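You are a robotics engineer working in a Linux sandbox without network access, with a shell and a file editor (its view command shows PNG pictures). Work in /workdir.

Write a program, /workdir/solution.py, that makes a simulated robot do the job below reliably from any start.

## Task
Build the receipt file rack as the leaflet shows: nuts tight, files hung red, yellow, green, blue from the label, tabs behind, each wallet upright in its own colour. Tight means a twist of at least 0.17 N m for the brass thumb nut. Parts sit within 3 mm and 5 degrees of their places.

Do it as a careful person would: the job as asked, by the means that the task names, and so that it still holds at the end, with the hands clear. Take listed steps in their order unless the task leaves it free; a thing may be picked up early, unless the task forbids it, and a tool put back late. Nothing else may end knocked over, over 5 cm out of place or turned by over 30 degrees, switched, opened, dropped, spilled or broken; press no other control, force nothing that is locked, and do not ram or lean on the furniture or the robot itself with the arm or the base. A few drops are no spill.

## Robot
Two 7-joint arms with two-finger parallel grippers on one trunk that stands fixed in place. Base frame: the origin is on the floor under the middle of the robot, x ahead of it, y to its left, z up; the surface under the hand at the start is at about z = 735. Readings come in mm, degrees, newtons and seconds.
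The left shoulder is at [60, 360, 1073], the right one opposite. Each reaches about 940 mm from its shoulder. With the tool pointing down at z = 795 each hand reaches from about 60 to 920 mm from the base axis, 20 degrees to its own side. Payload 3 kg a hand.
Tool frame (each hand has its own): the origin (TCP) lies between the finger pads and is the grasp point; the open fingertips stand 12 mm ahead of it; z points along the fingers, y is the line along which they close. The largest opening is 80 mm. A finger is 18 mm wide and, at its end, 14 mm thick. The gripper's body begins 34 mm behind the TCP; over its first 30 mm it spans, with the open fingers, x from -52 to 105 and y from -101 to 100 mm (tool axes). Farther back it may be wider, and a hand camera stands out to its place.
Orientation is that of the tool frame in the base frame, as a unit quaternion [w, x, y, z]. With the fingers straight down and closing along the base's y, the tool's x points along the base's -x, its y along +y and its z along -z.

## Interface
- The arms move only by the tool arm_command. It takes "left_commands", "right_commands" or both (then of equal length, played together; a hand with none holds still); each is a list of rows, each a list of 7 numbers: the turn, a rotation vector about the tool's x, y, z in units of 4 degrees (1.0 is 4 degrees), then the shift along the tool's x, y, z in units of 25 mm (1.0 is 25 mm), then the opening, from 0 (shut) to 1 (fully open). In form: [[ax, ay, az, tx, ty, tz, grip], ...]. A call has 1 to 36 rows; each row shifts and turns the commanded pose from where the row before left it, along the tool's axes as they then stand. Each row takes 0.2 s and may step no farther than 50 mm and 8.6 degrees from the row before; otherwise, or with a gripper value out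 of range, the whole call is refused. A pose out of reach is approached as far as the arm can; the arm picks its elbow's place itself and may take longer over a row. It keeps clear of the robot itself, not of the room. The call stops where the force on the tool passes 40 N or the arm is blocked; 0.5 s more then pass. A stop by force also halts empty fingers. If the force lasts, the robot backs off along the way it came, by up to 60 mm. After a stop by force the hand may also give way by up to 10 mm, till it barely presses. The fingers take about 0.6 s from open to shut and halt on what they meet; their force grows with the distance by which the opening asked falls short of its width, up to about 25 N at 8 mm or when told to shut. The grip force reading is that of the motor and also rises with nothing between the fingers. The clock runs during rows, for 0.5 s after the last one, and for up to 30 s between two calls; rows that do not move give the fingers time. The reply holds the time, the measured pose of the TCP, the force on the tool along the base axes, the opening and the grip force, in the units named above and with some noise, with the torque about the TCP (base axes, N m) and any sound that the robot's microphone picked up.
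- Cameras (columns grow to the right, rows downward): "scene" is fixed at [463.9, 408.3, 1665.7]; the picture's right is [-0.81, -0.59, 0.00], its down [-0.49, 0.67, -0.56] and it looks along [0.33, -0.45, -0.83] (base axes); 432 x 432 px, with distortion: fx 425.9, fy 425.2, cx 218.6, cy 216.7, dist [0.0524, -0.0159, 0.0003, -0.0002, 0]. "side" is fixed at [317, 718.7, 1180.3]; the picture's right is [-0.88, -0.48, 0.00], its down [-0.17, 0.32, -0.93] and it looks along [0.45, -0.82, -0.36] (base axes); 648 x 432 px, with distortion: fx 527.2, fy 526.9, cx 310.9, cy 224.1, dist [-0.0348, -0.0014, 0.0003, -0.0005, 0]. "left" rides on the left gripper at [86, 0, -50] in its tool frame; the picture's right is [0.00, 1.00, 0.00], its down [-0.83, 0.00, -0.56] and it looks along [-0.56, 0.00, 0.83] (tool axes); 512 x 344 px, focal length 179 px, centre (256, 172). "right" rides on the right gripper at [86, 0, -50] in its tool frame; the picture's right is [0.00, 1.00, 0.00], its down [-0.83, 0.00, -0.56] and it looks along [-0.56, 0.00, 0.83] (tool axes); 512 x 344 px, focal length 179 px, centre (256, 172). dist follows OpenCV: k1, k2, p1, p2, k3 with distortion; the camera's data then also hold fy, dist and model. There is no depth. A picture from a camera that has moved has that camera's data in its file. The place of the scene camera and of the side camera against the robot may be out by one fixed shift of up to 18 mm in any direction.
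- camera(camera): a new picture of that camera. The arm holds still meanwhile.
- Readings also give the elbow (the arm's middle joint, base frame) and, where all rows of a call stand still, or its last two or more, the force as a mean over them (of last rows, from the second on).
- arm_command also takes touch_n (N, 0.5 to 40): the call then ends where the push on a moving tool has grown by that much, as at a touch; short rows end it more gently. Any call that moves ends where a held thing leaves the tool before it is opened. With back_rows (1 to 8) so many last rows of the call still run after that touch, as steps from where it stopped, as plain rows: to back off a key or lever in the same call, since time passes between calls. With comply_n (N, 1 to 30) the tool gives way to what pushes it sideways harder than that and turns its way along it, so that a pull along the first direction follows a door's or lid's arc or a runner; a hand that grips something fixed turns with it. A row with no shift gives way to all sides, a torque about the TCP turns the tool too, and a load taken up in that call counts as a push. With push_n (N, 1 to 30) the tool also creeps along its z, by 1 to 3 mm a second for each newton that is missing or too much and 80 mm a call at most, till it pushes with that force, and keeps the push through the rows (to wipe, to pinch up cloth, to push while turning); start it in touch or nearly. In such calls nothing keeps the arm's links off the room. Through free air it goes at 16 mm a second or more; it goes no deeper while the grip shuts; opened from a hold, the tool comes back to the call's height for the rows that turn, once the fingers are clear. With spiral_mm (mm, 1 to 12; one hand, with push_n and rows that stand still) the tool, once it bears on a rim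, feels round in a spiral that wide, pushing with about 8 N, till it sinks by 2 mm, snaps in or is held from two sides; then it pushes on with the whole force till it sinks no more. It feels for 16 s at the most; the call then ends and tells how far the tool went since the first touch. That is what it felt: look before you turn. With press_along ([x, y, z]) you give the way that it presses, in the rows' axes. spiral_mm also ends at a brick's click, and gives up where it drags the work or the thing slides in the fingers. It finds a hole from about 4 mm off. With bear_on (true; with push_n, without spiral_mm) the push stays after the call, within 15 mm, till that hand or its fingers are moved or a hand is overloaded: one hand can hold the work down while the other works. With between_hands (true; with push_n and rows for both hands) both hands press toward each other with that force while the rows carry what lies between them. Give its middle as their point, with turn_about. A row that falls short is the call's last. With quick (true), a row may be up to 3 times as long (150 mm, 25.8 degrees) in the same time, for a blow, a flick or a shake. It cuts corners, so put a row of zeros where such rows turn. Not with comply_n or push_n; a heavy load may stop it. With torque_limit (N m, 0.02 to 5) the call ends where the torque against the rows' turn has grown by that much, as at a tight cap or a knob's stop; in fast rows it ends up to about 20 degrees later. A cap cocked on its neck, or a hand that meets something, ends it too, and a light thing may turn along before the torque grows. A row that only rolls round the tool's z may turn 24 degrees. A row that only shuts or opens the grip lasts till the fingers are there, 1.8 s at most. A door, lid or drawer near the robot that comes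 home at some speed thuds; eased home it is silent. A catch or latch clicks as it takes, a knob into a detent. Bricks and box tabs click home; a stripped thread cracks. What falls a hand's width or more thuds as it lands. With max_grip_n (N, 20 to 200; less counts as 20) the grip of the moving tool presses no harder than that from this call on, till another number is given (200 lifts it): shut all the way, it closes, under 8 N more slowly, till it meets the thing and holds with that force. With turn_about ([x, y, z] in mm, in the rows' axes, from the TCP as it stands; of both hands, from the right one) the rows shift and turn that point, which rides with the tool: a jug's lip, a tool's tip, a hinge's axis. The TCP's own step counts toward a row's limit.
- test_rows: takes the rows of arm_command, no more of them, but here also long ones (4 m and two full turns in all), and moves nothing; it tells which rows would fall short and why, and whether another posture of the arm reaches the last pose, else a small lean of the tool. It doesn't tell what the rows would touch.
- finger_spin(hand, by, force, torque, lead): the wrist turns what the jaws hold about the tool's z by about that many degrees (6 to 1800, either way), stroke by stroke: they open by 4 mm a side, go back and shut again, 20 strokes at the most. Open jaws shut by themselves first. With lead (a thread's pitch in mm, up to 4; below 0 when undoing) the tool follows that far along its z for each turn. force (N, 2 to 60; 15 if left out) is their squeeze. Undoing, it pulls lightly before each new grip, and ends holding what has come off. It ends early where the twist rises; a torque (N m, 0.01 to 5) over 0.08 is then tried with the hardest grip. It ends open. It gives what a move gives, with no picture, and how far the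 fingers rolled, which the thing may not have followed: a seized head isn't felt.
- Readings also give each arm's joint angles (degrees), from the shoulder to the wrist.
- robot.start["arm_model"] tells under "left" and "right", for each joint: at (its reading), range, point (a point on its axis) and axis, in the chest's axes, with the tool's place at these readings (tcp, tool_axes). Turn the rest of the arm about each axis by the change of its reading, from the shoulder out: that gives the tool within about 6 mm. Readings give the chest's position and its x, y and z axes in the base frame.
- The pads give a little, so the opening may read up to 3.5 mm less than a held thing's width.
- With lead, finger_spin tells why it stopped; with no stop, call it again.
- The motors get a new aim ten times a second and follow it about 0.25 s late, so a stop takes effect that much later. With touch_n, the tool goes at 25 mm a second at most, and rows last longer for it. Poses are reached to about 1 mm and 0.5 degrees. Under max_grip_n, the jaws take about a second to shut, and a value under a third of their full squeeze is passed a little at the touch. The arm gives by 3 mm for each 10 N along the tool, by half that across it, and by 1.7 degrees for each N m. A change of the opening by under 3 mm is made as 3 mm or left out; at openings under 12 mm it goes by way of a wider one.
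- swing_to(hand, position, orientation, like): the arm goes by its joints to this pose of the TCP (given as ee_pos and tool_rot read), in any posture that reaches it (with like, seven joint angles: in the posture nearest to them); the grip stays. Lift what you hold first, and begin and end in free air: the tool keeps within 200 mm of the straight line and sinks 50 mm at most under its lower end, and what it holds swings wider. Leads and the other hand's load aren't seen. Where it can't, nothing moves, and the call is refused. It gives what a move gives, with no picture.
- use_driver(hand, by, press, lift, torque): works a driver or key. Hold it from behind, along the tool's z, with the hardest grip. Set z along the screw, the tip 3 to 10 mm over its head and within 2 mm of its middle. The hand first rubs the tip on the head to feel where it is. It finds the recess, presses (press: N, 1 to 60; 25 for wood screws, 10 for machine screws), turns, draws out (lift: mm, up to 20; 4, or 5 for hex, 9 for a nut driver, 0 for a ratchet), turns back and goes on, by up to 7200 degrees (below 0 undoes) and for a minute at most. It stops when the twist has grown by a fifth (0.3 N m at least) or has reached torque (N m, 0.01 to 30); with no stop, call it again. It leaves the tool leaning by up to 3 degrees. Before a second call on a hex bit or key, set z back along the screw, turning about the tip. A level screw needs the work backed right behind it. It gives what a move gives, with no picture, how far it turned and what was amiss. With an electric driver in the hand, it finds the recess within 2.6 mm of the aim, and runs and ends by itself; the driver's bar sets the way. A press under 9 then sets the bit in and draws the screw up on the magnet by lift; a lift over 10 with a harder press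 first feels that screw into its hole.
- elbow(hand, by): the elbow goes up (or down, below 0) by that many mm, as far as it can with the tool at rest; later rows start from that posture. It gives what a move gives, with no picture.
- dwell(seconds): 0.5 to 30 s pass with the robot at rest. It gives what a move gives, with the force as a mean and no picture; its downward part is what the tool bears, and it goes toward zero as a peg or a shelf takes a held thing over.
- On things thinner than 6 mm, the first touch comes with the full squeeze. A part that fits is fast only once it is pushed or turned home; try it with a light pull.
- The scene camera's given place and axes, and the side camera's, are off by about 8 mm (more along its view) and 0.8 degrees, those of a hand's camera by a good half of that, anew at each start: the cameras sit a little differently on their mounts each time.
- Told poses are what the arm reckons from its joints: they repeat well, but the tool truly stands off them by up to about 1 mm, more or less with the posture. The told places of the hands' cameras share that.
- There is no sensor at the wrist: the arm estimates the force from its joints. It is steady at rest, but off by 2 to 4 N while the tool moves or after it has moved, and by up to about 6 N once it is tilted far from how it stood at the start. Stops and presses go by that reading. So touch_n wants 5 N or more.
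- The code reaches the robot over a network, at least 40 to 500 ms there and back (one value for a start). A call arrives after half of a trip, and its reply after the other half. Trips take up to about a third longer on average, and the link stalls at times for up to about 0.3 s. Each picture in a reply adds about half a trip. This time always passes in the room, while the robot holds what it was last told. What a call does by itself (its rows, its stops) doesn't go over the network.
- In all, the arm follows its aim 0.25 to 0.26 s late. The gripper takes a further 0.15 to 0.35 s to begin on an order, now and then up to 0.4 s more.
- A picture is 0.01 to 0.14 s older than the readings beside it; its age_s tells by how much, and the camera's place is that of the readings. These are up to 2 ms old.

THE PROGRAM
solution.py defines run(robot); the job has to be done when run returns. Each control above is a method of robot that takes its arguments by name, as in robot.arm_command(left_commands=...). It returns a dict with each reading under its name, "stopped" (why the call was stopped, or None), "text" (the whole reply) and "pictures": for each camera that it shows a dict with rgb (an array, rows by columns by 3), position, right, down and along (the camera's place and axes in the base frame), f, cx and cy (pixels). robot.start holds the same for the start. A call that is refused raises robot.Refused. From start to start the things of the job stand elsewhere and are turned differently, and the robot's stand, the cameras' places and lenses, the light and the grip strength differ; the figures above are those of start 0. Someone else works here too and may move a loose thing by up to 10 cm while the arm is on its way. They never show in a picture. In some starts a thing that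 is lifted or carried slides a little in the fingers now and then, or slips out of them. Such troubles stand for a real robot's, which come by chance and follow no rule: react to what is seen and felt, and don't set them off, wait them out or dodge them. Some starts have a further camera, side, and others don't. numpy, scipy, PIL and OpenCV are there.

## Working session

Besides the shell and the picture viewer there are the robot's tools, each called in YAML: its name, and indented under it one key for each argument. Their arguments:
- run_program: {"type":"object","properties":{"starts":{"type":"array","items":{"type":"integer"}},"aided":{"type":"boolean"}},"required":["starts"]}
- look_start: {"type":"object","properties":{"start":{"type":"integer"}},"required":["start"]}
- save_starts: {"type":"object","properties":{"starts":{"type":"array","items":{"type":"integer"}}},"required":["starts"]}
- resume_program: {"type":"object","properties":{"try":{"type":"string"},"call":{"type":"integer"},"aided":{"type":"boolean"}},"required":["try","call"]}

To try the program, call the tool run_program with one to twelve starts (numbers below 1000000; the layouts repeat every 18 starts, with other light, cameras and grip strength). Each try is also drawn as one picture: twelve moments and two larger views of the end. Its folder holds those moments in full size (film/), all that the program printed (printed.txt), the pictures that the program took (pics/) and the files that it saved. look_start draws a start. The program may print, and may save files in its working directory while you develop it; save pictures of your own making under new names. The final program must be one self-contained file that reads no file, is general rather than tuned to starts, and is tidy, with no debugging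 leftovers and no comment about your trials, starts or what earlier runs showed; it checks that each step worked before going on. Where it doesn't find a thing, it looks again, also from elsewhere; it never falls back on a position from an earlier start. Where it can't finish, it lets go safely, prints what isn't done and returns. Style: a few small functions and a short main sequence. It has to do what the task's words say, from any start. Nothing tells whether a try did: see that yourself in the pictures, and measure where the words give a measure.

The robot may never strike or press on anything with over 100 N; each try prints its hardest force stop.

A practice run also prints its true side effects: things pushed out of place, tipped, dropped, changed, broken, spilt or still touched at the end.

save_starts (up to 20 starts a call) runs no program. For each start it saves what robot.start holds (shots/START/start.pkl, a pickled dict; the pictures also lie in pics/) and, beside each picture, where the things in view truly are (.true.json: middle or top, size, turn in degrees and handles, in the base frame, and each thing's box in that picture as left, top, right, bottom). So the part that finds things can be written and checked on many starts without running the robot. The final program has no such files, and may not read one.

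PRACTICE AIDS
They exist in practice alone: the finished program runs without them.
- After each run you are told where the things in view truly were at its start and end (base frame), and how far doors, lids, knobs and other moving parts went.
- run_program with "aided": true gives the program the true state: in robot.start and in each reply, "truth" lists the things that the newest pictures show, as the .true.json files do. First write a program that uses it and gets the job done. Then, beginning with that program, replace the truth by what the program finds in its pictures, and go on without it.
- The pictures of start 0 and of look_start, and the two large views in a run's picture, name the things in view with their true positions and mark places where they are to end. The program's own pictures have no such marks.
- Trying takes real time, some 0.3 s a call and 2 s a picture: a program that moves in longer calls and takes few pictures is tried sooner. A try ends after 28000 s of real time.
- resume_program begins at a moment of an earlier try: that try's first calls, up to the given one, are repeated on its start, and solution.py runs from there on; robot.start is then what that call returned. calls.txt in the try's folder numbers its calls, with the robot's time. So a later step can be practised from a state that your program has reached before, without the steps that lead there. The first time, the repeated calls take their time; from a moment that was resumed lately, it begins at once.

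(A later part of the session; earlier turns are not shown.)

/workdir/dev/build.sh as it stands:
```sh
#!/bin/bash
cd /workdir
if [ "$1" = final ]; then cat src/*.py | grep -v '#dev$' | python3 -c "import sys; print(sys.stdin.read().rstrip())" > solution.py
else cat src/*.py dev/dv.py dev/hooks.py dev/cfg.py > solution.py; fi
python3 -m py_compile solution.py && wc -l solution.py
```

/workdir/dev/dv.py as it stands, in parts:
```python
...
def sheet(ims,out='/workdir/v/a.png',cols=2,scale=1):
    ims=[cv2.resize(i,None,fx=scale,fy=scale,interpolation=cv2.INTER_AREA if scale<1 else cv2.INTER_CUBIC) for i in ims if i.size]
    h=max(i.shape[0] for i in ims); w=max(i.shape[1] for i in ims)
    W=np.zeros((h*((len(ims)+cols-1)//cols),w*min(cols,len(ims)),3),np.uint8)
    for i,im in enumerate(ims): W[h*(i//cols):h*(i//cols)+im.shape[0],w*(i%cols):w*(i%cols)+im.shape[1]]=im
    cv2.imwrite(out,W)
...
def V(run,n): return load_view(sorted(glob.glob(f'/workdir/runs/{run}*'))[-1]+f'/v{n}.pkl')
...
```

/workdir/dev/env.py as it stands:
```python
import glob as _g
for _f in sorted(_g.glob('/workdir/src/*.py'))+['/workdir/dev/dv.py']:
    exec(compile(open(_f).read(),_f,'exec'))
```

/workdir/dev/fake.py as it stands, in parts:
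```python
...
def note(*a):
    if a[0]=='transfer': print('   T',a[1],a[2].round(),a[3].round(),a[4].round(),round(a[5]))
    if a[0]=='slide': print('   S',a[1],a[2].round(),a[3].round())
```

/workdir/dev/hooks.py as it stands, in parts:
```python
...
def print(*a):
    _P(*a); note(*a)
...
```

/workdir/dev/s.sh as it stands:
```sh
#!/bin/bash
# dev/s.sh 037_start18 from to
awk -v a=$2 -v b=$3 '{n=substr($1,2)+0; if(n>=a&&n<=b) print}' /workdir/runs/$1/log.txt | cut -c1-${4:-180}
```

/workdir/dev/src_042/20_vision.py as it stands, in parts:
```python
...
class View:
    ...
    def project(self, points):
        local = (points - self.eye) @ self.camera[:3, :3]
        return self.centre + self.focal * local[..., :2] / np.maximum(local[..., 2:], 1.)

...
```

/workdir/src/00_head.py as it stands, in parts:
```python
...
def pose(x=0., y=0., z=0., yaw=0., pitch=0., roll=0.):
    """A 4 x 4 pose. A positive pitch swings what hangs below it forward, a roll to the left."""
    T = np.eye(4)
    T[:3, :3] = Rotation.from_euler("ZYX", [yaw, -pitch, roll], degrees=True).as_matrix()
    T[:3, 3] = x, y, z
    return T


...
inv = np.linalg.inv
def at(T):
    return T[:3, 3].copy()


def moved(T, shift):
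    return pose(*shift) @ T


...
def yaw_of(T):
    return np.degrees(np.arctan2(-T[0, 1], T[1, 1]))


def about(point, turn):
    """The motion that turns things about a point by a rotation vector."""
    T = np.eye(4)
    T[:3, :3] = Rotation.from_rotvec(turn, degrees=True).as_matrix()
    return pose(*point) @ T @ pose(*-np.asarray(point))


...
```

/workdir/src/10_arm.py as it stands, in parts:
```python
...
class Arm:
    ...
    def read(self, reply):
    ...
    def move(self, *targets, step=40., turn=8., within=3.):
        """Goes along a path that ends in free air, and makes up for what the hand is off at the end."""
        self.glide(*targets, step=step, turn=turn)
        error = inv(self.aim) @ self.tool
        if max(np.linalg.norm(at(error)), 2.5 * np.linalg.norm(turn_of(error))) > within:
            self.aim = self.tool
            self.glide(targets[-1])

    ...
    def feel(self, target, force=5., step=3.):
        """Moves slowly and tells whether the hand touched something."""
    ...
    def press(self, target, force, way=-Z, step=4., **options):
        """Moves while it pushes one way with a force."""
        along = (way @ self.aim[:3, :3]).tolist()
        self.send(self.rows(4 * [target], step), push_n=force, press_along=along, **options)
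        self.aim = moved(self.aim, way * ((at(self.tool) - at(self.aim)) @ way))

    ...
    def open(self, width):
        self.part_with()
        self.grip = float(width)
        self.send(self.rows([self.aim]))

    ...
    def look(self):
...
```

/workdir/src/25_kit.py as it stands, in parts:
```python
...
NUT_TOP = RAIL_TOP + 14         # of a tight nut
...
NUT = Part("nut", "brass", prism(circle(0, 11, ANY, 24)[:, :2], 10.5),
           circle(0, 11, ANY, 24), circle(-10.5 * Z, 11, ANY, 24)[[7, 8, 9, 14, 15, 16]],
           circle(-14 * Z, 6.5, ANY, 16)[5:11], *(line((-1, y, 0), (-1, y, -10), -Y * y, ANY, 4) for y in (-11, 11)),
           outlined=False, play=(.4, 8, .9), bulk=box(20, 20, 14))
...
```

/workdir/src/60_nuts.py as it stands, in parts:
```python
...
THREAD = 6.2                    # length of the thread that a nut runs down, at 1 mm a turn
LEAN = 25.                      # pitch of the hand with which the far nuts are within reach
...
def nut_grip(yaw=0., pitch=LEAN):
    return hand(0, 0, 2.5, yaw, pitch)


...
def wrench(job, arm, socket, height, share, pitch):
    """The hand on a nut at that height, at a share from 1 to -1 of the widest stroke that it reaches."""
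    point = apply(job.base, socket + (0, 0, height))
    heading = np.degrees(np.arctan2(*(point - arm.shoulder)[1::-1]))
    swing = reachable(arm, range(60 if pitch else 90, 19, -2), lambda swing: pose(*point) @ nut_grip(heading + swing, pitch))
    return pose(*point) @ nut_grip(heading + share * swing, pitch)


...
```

```bash
cd /workdir; dev/s.sh 049_start64 364 381 220; echo; dev/s.sh 049_start70 550 568 220; echo; dev/s.sh 049_start63 483 524 220
```

```text
[366]   l 4 touch_n=6 at [630.3  263.2  761.54] err [-0.01 -0.84  1.05] [ 0.2 -0.5 -0.2] f [0.5 1.5 1.7] t [-0.25  0.22  0.26] w 29.3 
[372] sight nut 372 [-0.01  0.72 -0.96  0.   -0.   -0.01] 0.82
[372] base 372 [772.2   14.24 766.02   0.07] 0.93
[375]   l 4 touch_n=5 at [689.4  119.6  932.04] err [-0.69 -0.57  2.34] [0.3 0.1 0.3] f [-1.9  1.5  1. ] t [-0.1  -0.02  0.15] w 21.3 row 4 (left hand): TOUCH; the commanded pose now lies on the
[376]   l 17 push_n=6 at [691.   120.2  931.54] err [ 0.94  0.05 -0.5 ] [-0.1 -0.1  0. ] f [1.6 2.3 5.3] t [-0.06  0.17  0.1 ] w 21.3 
[376] nut on [  1.65   0.17 162.06] 0.96
[377]    TEXT heard: thud
[380] nut 380 [ -1.28  -3.36 167.86] 0.0 0.34
[380] the near left nut: the nut is not on its stud
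[380]   where nut_height:1101 <- tighten:1142 <- set_nut:1164 <- attempt:1688
[380] REPORT left [690. 120. 928. -21.  25.  -0.] False
[380] REPORT right [ 480. -350. 1040.    0.    0.   -0.] False
[381] TRUTH [([630.0, 379.0, 751.0], -90.0, 0)]

[550] locate nut 550 [614.01 -37.25 756.2    0.13] 1.0 0.8
[553]   r 5 touch_n=6 at [614.59 -36.51 758.45] err [ 0.54  0.79 -0.23] [-0.2  0.2  0.1] f [ 1.2 -0.3  0.6] t [ 0.06  0.15 -0.05] w 28.6 
[559] sight nut 559 [-0.   -0.07  1.71 -0.    0.02 -0.03] 0.62
[559] base 559 [772.41 -38.32 765.99  -0.41] 1.0
[561]   r 4 touch_n=5 at [ 853.89 -145.41  929.25] err [ 0.24 -0.57  2.26] [ 0.2 -0.3 -0.3] f [ 0.8 -2.7  5.7] t [0.36 0.19 0.27] w 21.6 
[562]   r 17 push_n=6 at [ 853.79 -145.01  929.15] err [ 0.14 -0.17  2.16] [ 0.3 -0.6 -0.1] f [ 2.7 -1.6  6.6] t [ 0.22  0.24 -0.28] w 21.6 
[562] nut on [  0.09  -0.15 162.37] -1.71
[567] nut 567 [ -0.65   2.36 161.75] 0.03 0.32
[567] the far right nut: the nut is not on its stud
[567]   where nut_height:1101 <- tighten:1142 <- set_nut:1164 <- attempt:1688
[567] REPORT left [ 480.  350. 1041.    0.    0.   -0.] False
[567] REPORT right [ 854. -145.  930.   15.   25.   -0.] False
[568] TRUTH [([630.0, 329.0, 751.0], -90.0, 0)]

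[485] locate nut 485 [609.04  13.21 758.77   0.02] 1.0 0.86
[488] locate nut 488 [608.36  13.32 758.77  -0.  ] 1.0 0.93
[490]   r 4 touch_n=6 at [607.91  13.24 760.74] err [-0.5  -0.03 -0.55] [-0.2  0.1 -0.2] f [ 0.9 -1.9  1.6] t [0.17 0.2  0.42] w 29.1 
[496] sight nut 496 [ 0.   -0.18 -0.51 -0.   -0.   -0.02] 0.7
[496] base 496 [770.25  12.19 766.01  -0.11] 1.0
[499]   r 4 touch_n=5 at [853.01 -93.36 931.64] err [0.97 0.58 2.4 ] [-0.3 -0.3  0.3] f [-2.2 -1.7  3.4] t [ 0.07 -0.17  0.13] w 21.0 
[500]   r 17 push_n=6 at [853.01 -93.36 932.04] err [0.97 0.58 2.8 ] [ 0.1 -0.6  0.3] f [ 1.  -1.4  5. ] t [0.1  0.01 0.09] w 21.0 
[500] nut on [  0.86   0.47 163.01] 0.51
[501]    TEXT heard: thud
[505] nut 505 [  0.77  -2.31 159.19] 0.04 0.39
[505] the far right nut: the nut is not on its stud
[505]   where nut_height:1101 <- tighten:1142 <- set_nut:1164 <- attempt:1688
[505] REPORT left [ 480.  350. 1040.   -0.    0.   -0.] False
[505] REPORT right [852. -94. 930.  18.  25.   0.] False
[506] TRUTH [([848.0, -145.0, 755.0], -106.0, 90)]
[510] swing right [ 0.11 -0.26  0.04] 0.43 [0.0, -20.0, 1.4, 144.8, 0.4, 54.9, 0.8]
[519] match nut [513, 516, 519] [920.08 -20.65 845.07  -1.52 -43.16  -1.79] 0.66 0.66 0.4
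[523] nut 523 [  1.02  -3.09 158.28] 0.07 0.5
[523] the far right nut: the nut is not on its stud
[523]   where nut_height:1101 <- tighten:1142 <- set_nut:1164 <- attempt:1688
[523] REPORT left [ 480.  350. 1040.   -0.    0.   -0.] False
[523] REPORT right [852. -95. 929.  18.  25.  -0.] False
[524] TRUTH [([848.0, -145.0, 755.0], -106.0, 90)]
```

```bash
cd /workdir; grep -h "nut on" runs/049*/log.txt | cut -c1-100; echo; grep -h "sight nut" runs/049*/log.txt | cut -c1-100
```

```text
[294] nut on [  0.81   0.07 162.16] 0.33
[362] nut on [  0.54   0.33 162.19] 0.6
[500] nut on [  0.86   0.47 163.01] 0.51
[308] nut on [ -0.12  -0.48 161.29] 0.73
[376] nut on [  1.65   0.17 162.06] 0.96
[396] nut on [  1.15   0.38 162.97] -0.14
[465] nut on [  0.04  -0.77 161.5 ] -0.18
[540] nut on [  0.01   1.27 161.5 ] -0.67
[628] nut on [  0.24   0.34 162.43] 0.19
[307] nut on [  0.06   0.12 161.47] 0.02
[376] nut on [  1.17  -0.51 161.61] 0.77
[450] nut on [ -0.29  -0.02 162.18] -2.09
[536] nut on [  0.26  -0.16 162.08] -0.6
[291] nut on [  0.2   -0.66 161.83] 0.09
[362] nut on [  1.   -0.  162.1] 0.22
[435] nut on [ -0.05   0.17 161.53] -1.22
[522] nut on [ -0.87   0.09 161.79] 0.32
[291] nut on [  1.13   0.05 162.46] 0.57
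[454] nut on [  0.23  -0.29 162.94] 0.38
[562] nut on [  0.09  -0.15 162.37] -1.71
[302] nut on [  0.46  -0.45 161.36] 0.53
[373] nut on [  0.66  -0.61 161.56] 0.03
[502] nut on [  0.25   0.75 162.29] 0.48
[291] nut on [  0.05   0.43 162.11] 0.45
[373] nut on [  1.08  -0.04 161.1 ] 0.46
[476] nut on [  0.22   0.33 161.29] -0.19
[607] nut on [  1.74   0.42 161.56] 0.03
[310] nut on [  0.98   0.09 161.66] 0.09
[379] nut on [  1.21   0.71 161.64] -0.29
[505] nut on [  0.54   0.92 162.05] 0.56
[592] nut on [  0.71   0.66 162.26] -0.65
[298] nut on [  0.25  -1.05 161.54] 0.02
[366] nut on [  0.22  -0.33 161.55] -0.1
[441] nut on [  0.34   0.29 161.99] 0.22
[535] nut on [ -0.52  -1.03 161.4 ] -1.6

[290] sight nut 290 [-0.    0.08 -0.33 -0.    0.    0.15] 0.81
[358] sight nut 358 [-0.01 -0.   -0.6  -0.    0.    0.29] 0.77
[496] sight nut 496 [ 0.   -0.18 -0.51 -0.   -0.   -0.02] 0.7
[305] sight nut 305 [-0.    0.52 -0.73 -0.    0.03  0.02] 0.89
[372] sight nut 372 [-0.01  0.72 -0.96  0.   -0.   -0.01] 0.82
[392] sight nut 392 [ 0.    0.66  0.14 -0.    0.    0.04] 0.63
[462] sight nut 462 [ 0.23  0.29  0.18 -0.   -0.52 -0.28] 0.79
[537] sight nut 537 [ 0.    0.26  0.67  0.    0.   -0.15] 0.88
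[625] sight nut 625 [ 0.   -0.18 -0.19  0.    0.05 -0.16] 0.75
[303] sight nut 303 [ 0.    0.06 -0.02  0.    0.   -0.02] 0.74
[372] sight nut 372 [-0.    0.47 -0.77 -0.   -0.   -0.22] 0.67
[447] sight nut 447 [-0.   -0.15  2.09 -0.    0.04  0.2 ] 0.77
[532] sight nut 532 [ 0.   -0.34  0.6  -0.    0.    0.52] 0.67
[287] sight nut 287 [ 0.22 -0.33 -0.09 -0.   -0.76 -0.17] 0.64
[358] sight nut 358 [-0.    0.07 -0.22  0.    0.    0.12] 0.88
[432] sight nut 432 [-0.01 -0.03  1.22  0.    0.01 -0.08] 0.85
[518] sight nut 518 [ 0.   -0.54 -0.32  0.    0.   -0.21] 0.75
[287] sight nut 287 [-0.    0.03 -0.57 -0.    0.    0.09] 0.56
[451] sight nut 451 [ 0.   -0.49 -0.38  0.    0.   -0.37] 0.8
[559] sight nut 559 [-0.   -0.07  1.71 -0.    0.02 -0.03] 0.62
[298] sight nut 298 [-0.    0.14 -0.53 -0.    0.    0.1 ] 0.85
[369] sight nut 369 [ 0.    0.36 -0.03 -0.    0.    0.01] 0.85
[499] sight nut 499 [ 0.    0.01 -0.48 -0.    0.    0.09] 0.74
[288] sight nut 288 [-0.    0.26 -0.45 -0.    0.02  0.24] 0.79
[370] sight nut 370 [-0.    0.42 -0.45 -0.    0.    0.25] 0.85
[473] sight nut 473 [-0.    0.08  0.19 -0.   -0.   -0.13] 0.85
[603] sight nut 603 [ 0.    0.37 -0.03  0.    0.   -0.05] 0.67
[306] sight nut 306 [-0.    0.04 -0.09 -0.    0.    0.03] 0.81
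[375] sight nut 375 [-0.    0.11  0.29 -0.    0.    0.21] 0.63
[502] sight nut 502 [ 0.    0.1  -0.56 -0.    0.01  0.03] 0.64
[589] sight nut 589 [ 0.    0.28  0.65  0.   -0.    0.27] 0.88
[295] sight nut 295 [ 0.   -0.35 -0.02  0.    0.    0.01] 0.76
[362] sight nut 362 [-0.   -0.68  0.1  -0.    0.02 -0.09] 0.93
[438] sight nut 438 [ 0.   -0.03 -0.22  0.    0.   -0.08] 0.7
[530] sight nut 530 [ 0.   -0.07  1.6  -0.    0.    0.14] 0.94
```

```bash
cd /workdir; for b in 036 037 038 039 040 041 042; do echo $b $(cat runs/$b*/log.txt 2>/dev/null | grep -c "nut on") $(cat runs/$b*/log.txt 2>/dev/null| grep -c "not on its stud"); done; grep -n "def start_nut" -A22 dev/src_042/60_nuts.py; ls runs | tail -40 | tr '\n' ' '; for d in runs/04[4-7]*; do echo "## $d"; grep -v "TEXT\|sight\|base" $d/log.txt | cut -c1-170 | head -12; done
```

```text
036 4 0
037 21 0
038 0 0
039 0 0
040 0 0
041 0 0
042 20 2
91:def start_nut(job, arm, socket):
92-    """Presses the held nut on its stud and gives it a first turn."""
93-    def hold(height, share):
94-        return moved(wrench(job, arm, socket, NUT_TOP + THREAD + height, share, LEAN), (0, 0, slid))
95-
96-    slid = 0
97-    arm.move(hold(35, 0), hold(14, 0))
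98-    find_base(job, sight(job, arm), 2)
99-    slid = at(inv(arm.load) @ inv(nut_grip()))[2]
100-    arm.move(hold(5, .8), within=1)
101-    arm.feel(hold(-2, .8), 5, 2)
102-    arm.press(about(at(arm.aim), Z * (yaw_of(hold(0, -1)) - yaw_of(arm.aim))) @ arm.aim, 6)
103-    note("nut on", at(inv(job.base) @ arm.tool @ arm.load) - socket, slid)  #dev
104-    arm.open(32)
105-
106-
107-def tighten(job, arm, socket):
108-    """Runs a nut down its stud, till it sits on the rail and holds the twist."""
109-    height, pitch = NUT_TOP + THREAD, LEAN if socket[0] > 0 else 0
110-
111-    def hold(share):
112-        return wrench(job, arm, socket, height, share, pitch)
113-
040_start0 040_start22 040_start3 040_start4 040_start5 040_start8 041_start0 041_start17 041_start26 041_start3 041_start4 041_start6 041_start7 041_start8 042_start46 042_start47 042_start48 042_start51 042_start53 042_start54 042_start56 042_start57 042_start58 042_start62 043_start58 044_start62 045_start62 046_start62 047_start62 048_start1 049_start63 049_start64 049_start65 049_start66 049_start67 049_start70 049_start71 049_start72 049_start75 049_start80 ## runs/044_start62
[282]   l 8  at [590.1  353.5  953.78] err [ 0.12 -0.47 -6.24] [-0.1  0.  -0. ] f [ 0.3  0.  -0.3] t [ 0.29 -0.05  0.  ] w 29.7 
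[283]   l 1  at [590.   354.6  960.18] err [0.   0.69 0.2 ] [ 0.   0.1 -0. ] f [1. 1. 0.] t [ 0.04 -0.05 -0.1 ] w 29.7 
[284]   l 1  at [589.7  354.4  931.38] err [-0.3  0.5  1.4] [ 0.   0.1 -0. ] f [0.4 0.3 1. ] t [ 0.27 -0.05  0.02] w 29.7 
[285]   l 1  at [589.7  354.4  930.88] err [-0.3  0.5  0.9] [ 0.   0.1 -0. ] f [0.6 0.2 0.2] t [ 0.22 -0.11  0.02] w 29.7 
[286] locate nut 286 [621.7  358.1  758.     0.04] 0.96 0.91
[287]   l 4  at [596.5  359.1  816.48] err [-0.21  1.02  0.99] [-0.1  0.  -0. ] f [-0.1 -0.7 -1. ] t [ 0.39 -0.29  0.04] w 29.7 
[288]   l 1  at [596.4  359.1  816.08] err [-0.31  1.02  0.59] [-0.1  0.  -0. ] f [ 0.2 -0.6 -1.1] t [ 0.37 -0.27  0.03] w 29.7 
[289] locate nut 289 [622.51 358.33 758.     0.03] 0.94 0.77
[289] crowd [1.08 1.04 0.01 0.01 0.   0.   0.   0.01 1.01 1.05 1.09]
[290]   l 2  at [622.5  358.6  781.38] err [-0.01  0.23  0.86] [-0.1  0.  -0. ] f [ 0.6  0.6 -0.9] t [ 0.14 -0.23  0.03] w 29.7 
[291]   l 5 touch_n=6 at [622.3  359.4  760.88] err [-0.16  1.04  0.36] [-0.1  0.  -0. ] f [ 0.1 -0.2 -0.6] t [ 0.27 -0.2   0.15] w 29.7 
[292]   l 1  at [622.2  359.4  760.78] err [-0.26  1.04  0.26] [-0.1  0.  -0. ] f [ 0.  -0.2 -0.2] t [ 0.37 -0.25  0.11] w 21.1 
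## runs/045_start62
[301]   l 5 touch_n=5 at [853.5  169.4  930.88] err [0.01 0.16 4.2 ] [-0.4  0.  -0.1] f [ 0.8  0.6 -0.6] t [ 0.24 -0.07  0.11] w 21.1 row 5 (left hand): TOUCH; the comman
[305] TRIAL plain [0. 0. 0.] [0.88 0.88 0.58] 305 [ 0.7  0.9 -2.9]
[311]   l 5 touch_n=5 at [854.5  170.   931.08] err [-0.08  0.77  4.36] [-0.1  0.1  0.1] f [1.3 1.4 0.4] t [ 0.29 -0.1   0.05] w 21.1 row 5 (left hand): TOUCH; the comman
[315] TRIAL plain [1. 0. 0.] [1.08 1.08 0.68] 315 [ 0.1  1.6 -2.1]
[321]   l 5 touch_n=5 at [854.2  167.8  930.98] err [ 0.67 -0.23  4.23] [0.2 0.2 0.2] f [0.4 0.6 0. ] t [ 0.26 -0.16  0.04] w 21.1 row 5 (left hand): TOUCH; the commanded
[325] TRIAL plain [ 0.  -1.2  0. ] [0.98 0.98 0.98] 325 [ 0.8  0.1 -3. ]
[330]   l 5 touch_n=5 at [852.4  168.8  931.28] err [ 0.51 -0.44  4.56] [-0.1 -0.1  0.2] f [1.2 0.5 0.2] t [ 0.17  0.01 -0.02] w 21.1 row 5 (left hand): TOUCH; the comman
[334] TRIAL plain [-1.6  0.   0. ] [1.28 1.28 0.88] 334 [ 0.7  0.3 -3. ]
[340]   l 5 touch_n=5 at [854.   170.3  932.38] err [ 0.51 -0.71  5.65] [ 0.2 -0.1 -0. ] f [0.8 0.9 0.5] t [ 0.2  -0.04  0.01] w 21.1 row 5 (left hand): TOUCH; the comman
[344] TRIAL plain [0.  1.8 0. ] [2.38 2.38 1.08] 344 [ 1.5  1.5 -2.1]
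[350]   l 5 touch_n=5 at [856.6  169.7  932.28] err [0.85 0.45 5.57] [ 0.  -0.1 -0.3] f [ 0.8 -0.1  0. ] t [ 0.27 -0.02  0.14] w 21.1 row 5 (left hand): TOUCH; the comman
[354] TRIAL plain [2.2 0.  0. ] [2.28 2.28 1.18] 354 [ 0.5  0.4 -2.1]
## runs/046_start62
[298] /workdir/runs/046_start62
[301]   l 2 touch_n=5 at [853.5  169.5  932.88] err [-0.02  0.23 -0.33] [-0.4  0.  -0.1] f [ 0.7  0.8 -1.9] t [ 0.19 -0.03  0.15] w 21.1 
[307] TRIAL plain [0. 0. 0.] 2.5 [2.88 2.88] 304 307 [ 0.8  0.3 -1.6]
[310]   l 2 touch_n=5 at [853.8  168.6  932.58] err [ 0.29 -0.6  -0.09] [ 0.3 -0.  -0.1] f [-0.8  1.2 -0.1] t [ 0.27 -0.07  0.05] w 21.1 
[316] TRIAL plain [0. 0. 0.] 2 [2.58 3.38] 313 316 [ 0.9  1.5 -1.7]
[319]   l 2 touch_n=5 at [853.6  168.8  931.18] err [ 0.03 -0.45 -1.02] [-0.2 -0.1 -0.3] f [ 0.7  0.6 -1.8] t [ 0.28 -0.13  0.02] w 21.1 
[325] TRIAL plain [0. 0. 0.] 1.5 [1.18 1.38] 322 325 [ 0.3  0.  -2.5]
[329]   l 2 touch_n=5 at [853.5  168.8  931.38] err [-0.02 -0.4  -0.34] [ 0.1 -0.   0.1] f [ 1.6  1.2 -1.7] t [ 0.14 -0.2  -0.04] w 21.1 
[335] TRIAL plain [0. 0. 0.] 1 [1.38 1.58] 332 335 [ 1.5  1.2 -2.6]
[338]   l 3 touch_n=5 at [854.3  168.9  931.48] err [ 0.75 -0.29  0.2 ] [-0.3  0.5 -0.1] f [ 1.5  0.8 -0.5] t [0.15 0.   0.12] w 21.1 
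[344] TRIAL plain [0. 0. 0.] 0.5 [1.48 1.18] 341 344 [ 0.4  2.4 -3.2]
[348]   l 3 touch_n=5 at [853.3  168.6  931.78] err [-0.23 -0.58  1.11] [ 0.1  0.  -0.1] f [2.3 0.4 1.2] t [ 0.22 -0.27  0.09] w 21.1 
## runs/047_start62
[298] /workdir/runs/047_start62
[300]   l 5 touch_n=5 at [854.   165.3  931.88] err [0.48 0.09 5.15] [ 0.1 -0.   0. ] f [ 0.7  1.4 -0.2] t [ 0.09 -0.06  0.08] w 21.1 row 5 (left hand): TOUCH; the comman
[301]   l 13 push_n=6 at [854.8  165.4  931.68] err [ 1.29  0.19 -0.2 ] [ 0.3 -0.5 -0.2] f [1.2 0.8 6. ] t [ 0.23  0.06 -0.11] w 21.1 
[306] TRIAL press [ 0. -4.  0.] -0.5 [1.88 1.68] 303 306 [ 1.3  1.  -1.2]
[310]   l 5 touch_n=5 at [854.5  166.5  931.78] err [0.94 0.48 5.03] [ 0.3  0.2 -0.2] f [ 0.9  1.7 -0.6] t [0.22 0.   0.06] w 21.1 row 5 (left hand): TOUCH; the commanded
[311]   l 13 push_n=6 at [855.   166.8  930.88] err [ 1.46  0.79 -0.9 ] [0.3 0.1 0.1] f [1.4 1.1 4.1] t [ 0.15 -0.25 -0.05] w 21.1 
[316] TRIAL press [ 0.  -3.2  0. ] -0.5 [1.78 0.88] 313 316 [ 2.5  0.7 -2.3]
[320]   l 5 touch_n=5 at [854.3  166.5  933.08] err [ 0.8  -0.09  6.38] [0.1 0.3 0.2] f [0.6 0.5 0. ] t [ 0.22 -0.04  0.06] w 21.1 row 4 (left hand): TOUCH; the commanded
[321]   l 13 push_n=6 at [854.8  166.2  932.58] err [ 1.26 -0.42 -0.5 ] [ 0.2 -0.1  0. ] f [0.4 0.6 5.6] t [ 0.19 -0.28  0.03] w 20.9 
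[326] TRIAL press [ 0.  -2.6  0. ] -0.5 [3.08 2.58] 323 326 [ 1.   0.7 -1.8]
[330]   l 5 touch_n=5 at [854.4  167.8  932.58] err [0.84 0.57 5.86] [0.1 0.3 0. ] f [0.6 1.4 0. ] t [ 0.2  -0.05  0.09] w 20.9 row 4 (left hand): TOUCH; the commanded po
[331]   l 13 push_n=6 at [854.7  167.7  932.08] err [ 1.17  0.48 -0.5 ] [-0.1  0.3 -0.2] f [0.2 0.8 5.6] t [ 0.07 -0.24 -0.02] w 20.9 
```

```bash
cd /workdir; cat dev/zoom.py; cat dev/pics.py; cat > /tmp/z.py <<'E'
exec(open('/workdir/dev/env.py').read())
ims=[]
for r,ns in (('049_start64',(372,380)),('049_start70',(559,567)),('049_start63',(496,505)),('049_start66',(372,380))):
    for n in ns:
        try: v=V(r,n)
        except Exception as e: print(r,n,e); continue
        c=v.project(at(v.tool)).astype(int)
        im=v.rgb[max(0,c[1]-60):c[1]+60,c[0]-70:c[0]+70,::-1]
        ims.append(cv2.resize(np.clip(im*1.4,0,255).astype(np.uint8),None,fx=4,fy=4,interpolation=cv2.INTER_CUBIC)[::-1,::-1])
sheet(ims,cols=2)
E
python3 /tmp/z.py
```

```text
import sys
exec(open('/workdir/dev/env.py').read())
ims=[]
for n in sys.argv[2:]:
    r,n=n.split(':') if ':' in n else (sys.argv[1],n)
    v=V(r,int(n)); u=v.project(at(v.tool@pose(z=8))).astype(int)
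    im=np.clip(v.rgb[u[1]-42:u[1]+28,u[0]-40:u[0]+40,::-1]*1.5,0,255).astype(np.uint8)[::-1,::-1]
    im=cv2.resize(im,None,fx=3,fy=3,interpolation=cv2.INTER_CUBIC); cv2.putText(im,n,(5,15),0,.5,(0,255,255),1); ims.append(im)
sheet(ims,cols=6)
import sys
exec(open('/workdir/dev/env.py').read())
run=sorted(glob.glob('/workdir/runs/'+sys.argv[1]+'*'))[-1]
ims=[]
for n in sys.argv[2:]:
    im=draw(load_view(f'{run}/v{n}.pkl'),s=1,gain=1.4); cv2.putText(im,n,(4,16),0,.5,(0,255,255)); ims.append(im)
sheet(ims,cols=2 if len(ims) in(2,4) else 3,scale=1 if len(ims)>4 else 1.3 if len(ims)>1 else 2)
049_start66 380 [Errno 2] No such file or directory: '/workdir/runs/049_start66/v380.pkl'
```

View /workdir/v/a.png

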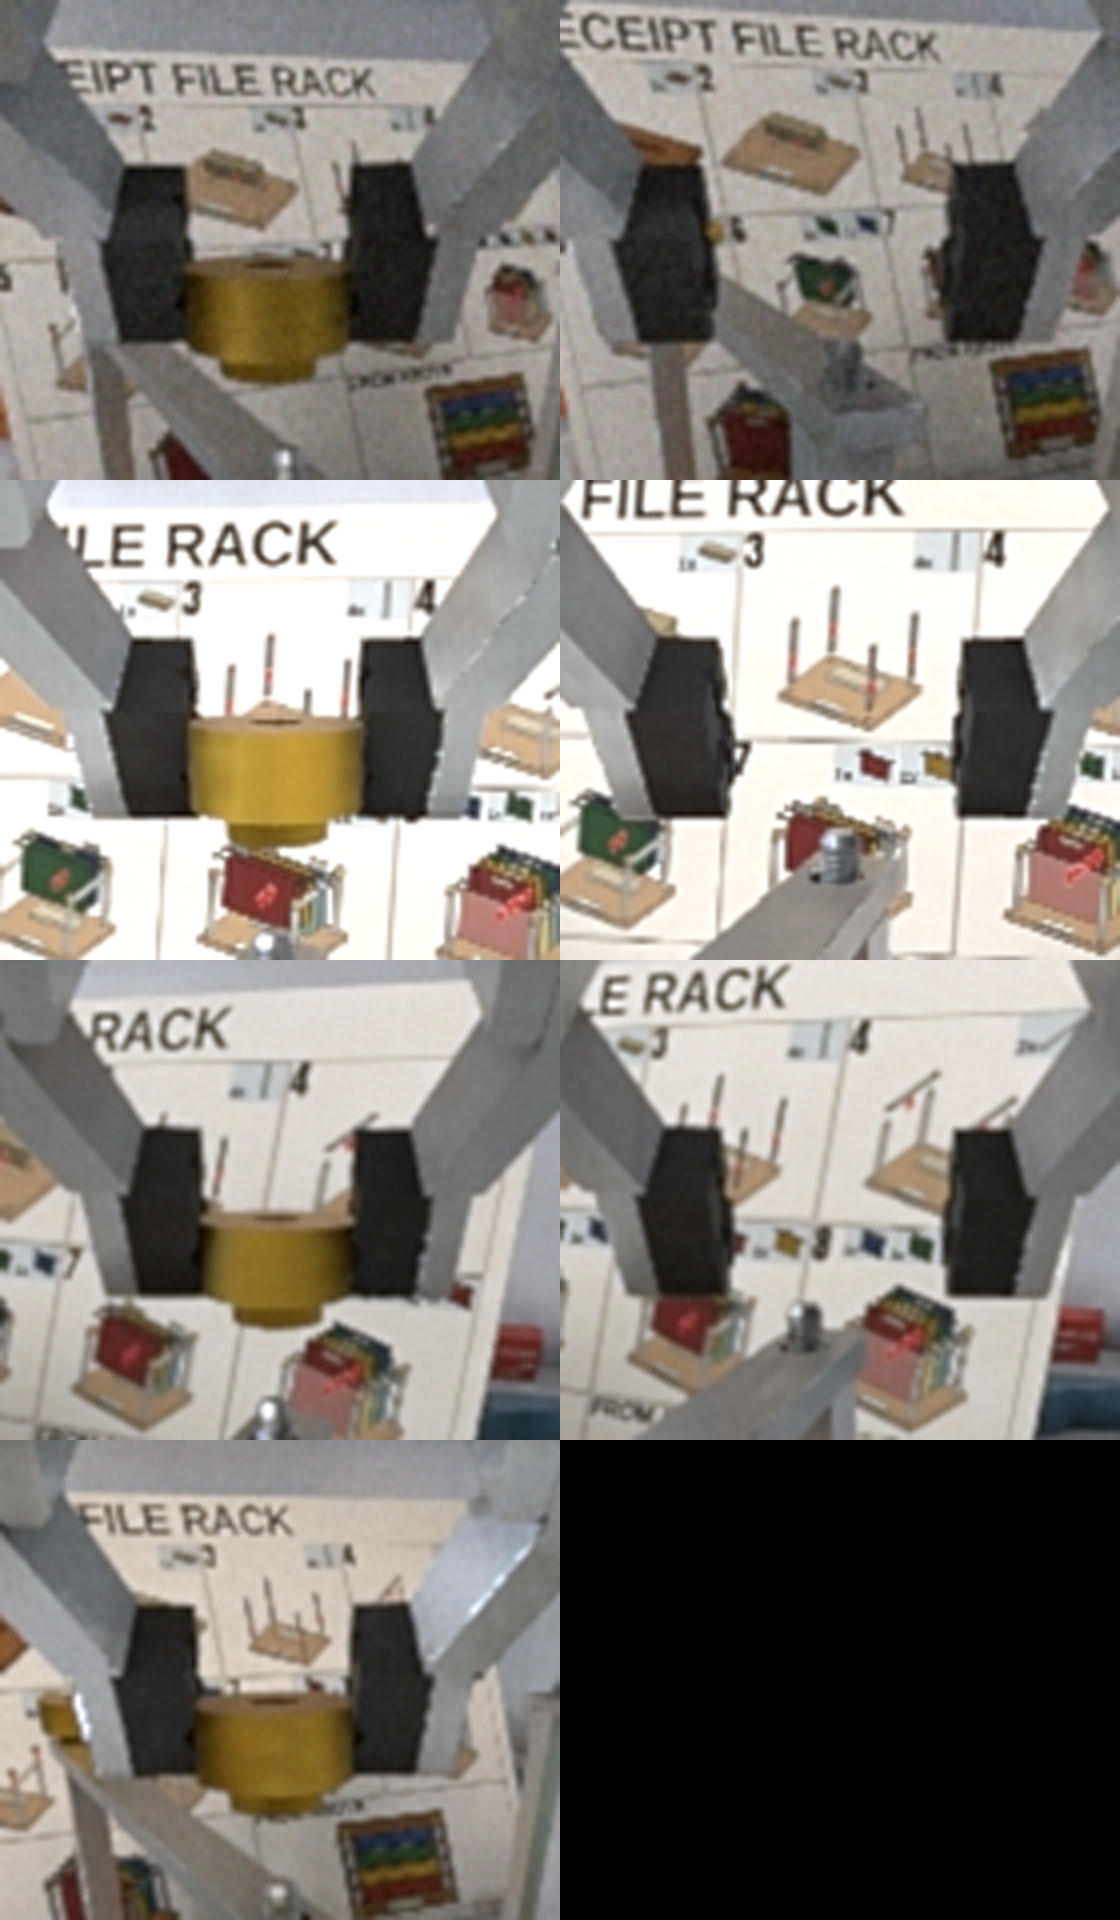

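```bash
cd /workdir; grep checkpoint runs/049_start64/log.txt | tail -3; sed -n 370,381p runs/049_start64/calls.txt | cut -c1-200; echo 0 > dev/mode.txt
cat > dev/cfg.py <<'E'
RESUME='049_start64/ck_11'; AT=372; FIRST='-'; VERBOSE=True
def experiment(job):
    m=int(open('/workdir/dev/mode.txt').read()); open('/workdir/dev/mode.txt','w').write(str(m+1))
    arm=job.left; job.part=NUT; socket=NEAR_LEFT; arm.holding=21.3; arm.grip=0.; arm.load=inv(nut_grip())@pose(z=-.96)
    job.base=pose(772.2,14.24,766.02,.07); slid=.96
    def hold(height, share): return moved(wrench(job, arm, socket, NUT_TOP + THREAD + height, share, LEAN), (0, 0, slid))
    arm.move(hold(5, .8), within=1)
    arm.feel(hold(-2, .8), 5, 2)
    arm.look()
    turn=lambda: about(at(arm.aim), Z * (yaw_of(hold(0, -1)) - yaw_of(arm.aim))) @ arm.aim
    if m==0: arm.press(turn(), 6)
    if m==1: arm.press(turn(), 10)
    if m==2: arm.press(arm.aim,6); arm.press(turn(), 6)
    if m==3: arm.press(turn(), 3)
    note("MODE",m,"nut on", at(inv(job.base) @ arm.tool @ arm.load) - socket, slid)
    arm.look()
    arm.move(moved(arm.aim,(0,0,2)))
    T=arm.aim
    for d in (X,-X,Y,-Y):
        note('SIDE',d,arm.feel(moved(T,6*d),5,2),at(arm.tool)-at(T)); arm.move(T)
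    arm.move(moved(T,(0,0,5))); arm.look()
E
dev/build.sh dev
```

```text
[289] == checkpoint 10 call 289 t 513.3
[356] == checkpoint 11 call 356 t 751.8
[447] == checkpoint end call 447 t 919.9
370 775.9 s arm_command
371 777.2 s arm_command
372 777.9 s camera
373 780.8 s arm_command
374 781.9 s arm_command
375 784.1 s arm_command
376 788.5 s arm_command
377 790.6 s arm_command
378 793.3 s arm_command
379 794.5 s arm_command
380 795.1 s camera
381 795.9 s camera
1857 solution.py
```

resume_program:
  try: "049_start64"
  call: 372

```text
start 64: the program ran to its end; ended at 812 s after 22 calls; force stops 0; side effects: fr nut2 is still touched; picture: runs/050_start64/film.png
truly, at the start (base frame, mm): granite weight middle [644.0, -322.0, 759.0], turned 55.0 degrees; square post middle [720.0, -168.0, 826.0], turned -90.0 degrees; square post middle [775.0, -168.0, 826.0], turned -90.0 degrees; square post middle [830.0, -168.0, 826.0], turned -90.0 degrees; square post middle [885.0, -168.0, 826.0], turned -90.0 degrees; file rail middle [610.0, 14.0, 755.0], turned -90.0 degrees; file rail middle [657.0, 14.0, 755.0], turned -90.0 degrees; red receipt file middle [795.0, 287.0, 817.0], turned 0.0 degrees; red paper wallet middle [810.0, -283.0, 812.0], turned 0.0 degrees; yellow receipt file middle [795.0, 419.0, 817.0], turned 0.0 degrees; yellow paper wallet middle [810.0, -387.0, 812.0], turned 0.0 degrees; green receipt file middle [795.0, 221.0, 817.0], turned 0.0 degrees; green paper wallet middle [810.0, -231.0, 812.0], turned 0.0 degrees; blue receipt file middle [795.0, 353.0, 817.0], turned 0.0 degrees; blue paper wallet middle [810.0, -335.0, 812.0], turned 0.0 degrees; brass thumb nut middle [630.0, 379.0, 751.0], turned -90.0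 degrees
truly, at the end (base frame, mm): granite weight middle [802.0, 14.0, 765.0], turned 90.0 degrees; square post middle [854.0, 120.0, 832.0], turned -92.0 degrees; square post middle [691.0, 119.0, 832.0], turned -90.0 degrees; square post middle [690.0, -93.0, 832.0], turned -90.0 degrees; square post middle [854.0, -93.0, 832.0], turned -90.0 degrees; file rail middle [773.0, -92.0, 905.0], turned -180.0 degrees; file rail middle [773.0, 118.0, 905.0], turned 1.0 degrees; red receipt file middle [795.0, 287.0, 817.0], turned 0.0 degrees; red paper wallet middle [810.0, -283.0, 812.0], turned 0.0 degrees; yellow receipt file middle [795.0, 419.0, 817.0], turned 0.0 degrees; yellow paper wallet middle [810.0, -387.0, 812.0], turned 0.0 degrees; green receipt file middle [795.0, 221.0, 817.0], turned 0.0 degrees; green paper wallet middle [810.0, -231.0, 812.0], turned 0.0 degrees; blue receipt file middle [795.0, 353.0, 817.0], turned 0.0 degrees; blue paper wallet middle [810.0, -335.0, 812.0], turned 0.0 degrees; brass thumb nut middle [630.0, 379.0, 751.0], turned -90.0 degrees
```

resume_program:
  try: "049_start64"
  call: 372

```text
start 64: the program ran to its end; ended at 811 s after 22 calls; force stops 0; side effects: fr nut2 is still touched; picture: runs/051_start64/film.png
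truly, at the start (base frame, mm): granite weight middle [644.0, -322.0, 759.0], turned 55.0 degrees; square post middle [720.0, -168.0, 826.0], turned -90.0 degrees; square post middle [775.0, -168.0, 826.0], turned -90.0 degrees; square post middle [830.0, -168.0, 826.0], turned -90.0 degrees; square post middle [885.0, -168.0, 826.0], turned -90.0 degrees; file rail middle [610.0, 14.0, 755.0], turned -90.0 degrees; file rail middle [657.0, 14.0, 755.0], turned -90.0 degrees; red receipt file middle [795.0, 287.0, 817.0], turned 0.0 degrees; red paper wallet middle [810.0, -283.0, 812.0], turned 0.0 degrees; yellow receipt file middle [795.0, 419.0, 817.0], turned 0.0 degrees; yellow paper wallet middle [810.0, -387.0, 812.0], turned 0.0 degrees; green receipt file middle [795.0, 221.0, 817.0], turned 0.0 degrees; green paper wallet middle [810.0, -231.0, 812.0], turned 0.0 degrees; blue receipt file middle [795.0, 353.0, 817.0], turned 0.0 degrees; blue paper wallet middle [810.0, -335.0, 812.0], turned 0.0 degrees; brass thumb nut middle [630.0, 379.0, 751.0], turned -90.0 degrees
truly, at the end (base frame, mm): granite weight middle [802.0, 14.0, 765.0], turned 90.0 degrees; square post middle [854.0, 119.0, 832.0], turned -93.0 degrees; square post middle [690.0, 120.0, 832.0], turned -90.0 degrees; square post middle [690.0, -93.0, 832.0], turned -90.0 degrees; square post middle [854.0, -93.0, 832.0], turned -90.0 degrees; file rail middle [773.0, -92.0, 905.0], turned -180.0 degrees; file rail middle [773.0, 119.0, 905.0], turned 0.0 degrees; red receipt file middle [795.0, 287.0, 817.0], turned 0.0 degrees; red paper wallet middle [810.0, -283.0, 812.0], turned 0.0 degrees; yellow receipt file middle [795.0, 419.0, 817.0], turned 0.0 degrees; yellow paper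 wallet middle [810.0, -387.0, 812.0], turned 0.0 degrees; green receipt file middle [795.0, 221.0, 817.0], turned 0.0 degrees; green paper wallet middle [810.0, -231.0, 812.0], turned 0.0 degrees; blue receipt file middle [795.0, 353.0, 817.0], turned 0.0 degrees; blue paper wallet middle [810.0, -335.0, 812.0], turned 0.0 degrees; brass thumb nut middle [630.0, 379.0, 751.0], turned -90.0 degrees
```

resume_program:
  try: "049_start64"
  call: 372

```text
start 64: the program ran to its end; ended at 813 s after 22 calls; force stops 0; side effects: fr nut2 is still touched; picture: runs/052_start64/film.png
truly, at the start (base frame, mm): granite weight middle [644.0, -322.0, 759.0], turned 55.0 degrees; square post middle [720.0, -168.0, 826.0], turned -90.0 degrees; square post middle [775.0, -168.0, 826.0], turned -90.0 degrees; square post middle [830.0, -168.0, 826.0], turned -90.0 degrees; square post middle [885.0, -168.0, 826.0], turned -90.0 degrees; file rail middle [610.0, 14.0, 755.0], turned -90.0 degrees; file rail middle [657.0, 14.0, 755.0], turned -90.0 degrees; red receipt file middle [795.0, 287.0, 817.0], turned 0.0 degrees; red paper wallet middle [810.0, -283.0, 812.0], turned 0.0 degrees; yellow receipt file middle [795.0, 419.0, 817.0], turned 0.0 degrees; yellow paper wallet middle [810.0, -387.0, 812.0], turned 0.0 degrees; green receipt file middle [795.0, 221.0, 817.0], turned 0.0 degrees; green paper wallet middle [810.0, -231.0, 812.0], turned 0.0 degrees; blue receipt file middle [795.0, 353.0, 817.0], turned 0.0 degrees; blue paper wallet middle [810.0, -335.0, 812.0], turned 0.0 degrees; brass thumb nut middle [630.0, 379.0, 751.0], turned -90.0 degrees
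truly, at the end (base frame, mm): granite weight middle [802.0, 14.0, 765.0], turned 90.0 degrees; square post middle [854.0, 120.0, 832.0], turned -92.0 degrees; square post middle [691.0, 119.0, 832.0], turned -90.0 degrees; square post middle [690.0, -93.0, 832.0], turned -90.0 degrees; square post middle [854.0, -93.0, 832.0], turned -90.0 degrees; file rail middle [773.0, -92.0, 905.0], turned -180.0 degrees; file rail middle [773.0, 119.0, 905.0], turned 1.0 degrees; red receipt file middle [795.0, 287.0, 817.0], turned 0.0 degrees; red paper wallet middle [810.0, -283.0, 812.0], turned 0.0 degrees; yellow receipt file middle [795.0, 419.0, 817.0], turned 0.0 degrees; yellow paper wallet middle [810.0, -387.0, 812.0], turned 0.0 degrees; green receipt file middle [795.0, 221.0, 817.0], turned 0.0 degrees; green paper wallet middle [810.0, -231.0, 812.0], turned 0.0 degrees; blue receipt file middle [795.0, 353.0, 817.0], turned 0.0 degrees; blue paper wallet middle [810.0, -335.0, 812.0], turned 0.0 degrees; brass thumb nut middle [630.0, 379.0, 751.0], turned -90.0 degrees
```

resume_program:
  try: "049_start64"
  call: 372

```text
start 64: the program ran to its end; ended at 810 s after 20 calls; force stops 0; side effects: fr nut2 is still touched; picture: runs/053_start64/film.png
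truly, at the start (base frame, mm): granite weight middle [644.0, -322.0, 759.0], turned 55.0 degrees; square post middle [720.0, -168.0, 826.0], turned -90.0 degrees; square post middle [775.0, -168.0, 826.0], turned -90.0 degrees; square post middle [830.0, -168.0, 826.0], turned -90.0 degrees; square post middle [885.0, -168.0, 826.0], turned -90.0 degrees; file rail middle [610.0, 14.0, 755.0], turned -90.0 degrees; file rail middle [657.0, 14.0, 755.0], turned -90.0 degrees; red receipt file middle [795.0, 287.0, 817.0], turned 0.0 degrees; red paper wallet middle [810.0, -283.0, 812.0], turned 0.0 degrees; yellow receipt file middle [795.0, 419.0, 817.0], turned 0.0 degrees; yellow paper wallet middle [810.0, -387.0, 812.0], turned 0.0 degrees; green receipt file middle [795.0, 221.0, 817.0], turned 0.0 degrees; green paper wallet middle [810.0, -231.0, 812.0], turned 0.0 degrees; blue receipt file middle [795.0, 353.0, 817.0], turned 0.0 degrees; blue paper wallet middle [810.0, -335.0, 812.0], turned 0.0 degrees; brass thumb nut middle [630.0, 379.0, 751.0], turned -90.0 degrees
truly, at the end (base frame, mm): granite weight middle [802.0, 14.0, 765.0], turned 90.0 degrees; square post middle [854.0, 119.0, 832.0], turned -92.0 degrees; square post middle [690.0, 118.0, 832.0], turned -91.0 degrees; square post middle [690.0, -93.0, 832.0], turned -90.0 degrees; square post middle [854.0, -93.0, 832.0], turned -90.0 degrees; file rail middle [773.0, -92.0, 905.0], turned -180.0 degrees; file rail middle [773.0, 117.0, 905.0], turned 1.0 degrees; red receipt file middle [795.0, 287.0, 817.0], turned 0.0 degrees; red paper wallet middle [810.0, -283.0, 812.0], turned 0.0 degrees; yellow receipt file middle [795.0, 419.0, 817.0], turned 0.0 degrees; yellow paper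 wallet middle [810.0, -387.0, 812.0], turned 0.0 degrees; green receipt file middle [795.0, 221.0, 817.0], turned 0.0 degrees; green paper wallet middle [810.0, -231.0, 812.0], turned 0.0 degrees; blue receipt file middle [795.0, 353.0, 817.0], turned 0.0 degrees; blue paper wallet middle [810.0, -335.0, 812.0], turned 0.0 degrees; brass thumb nut middle [630.0, 379.0, 751.0], turned -90.0 degrees
```

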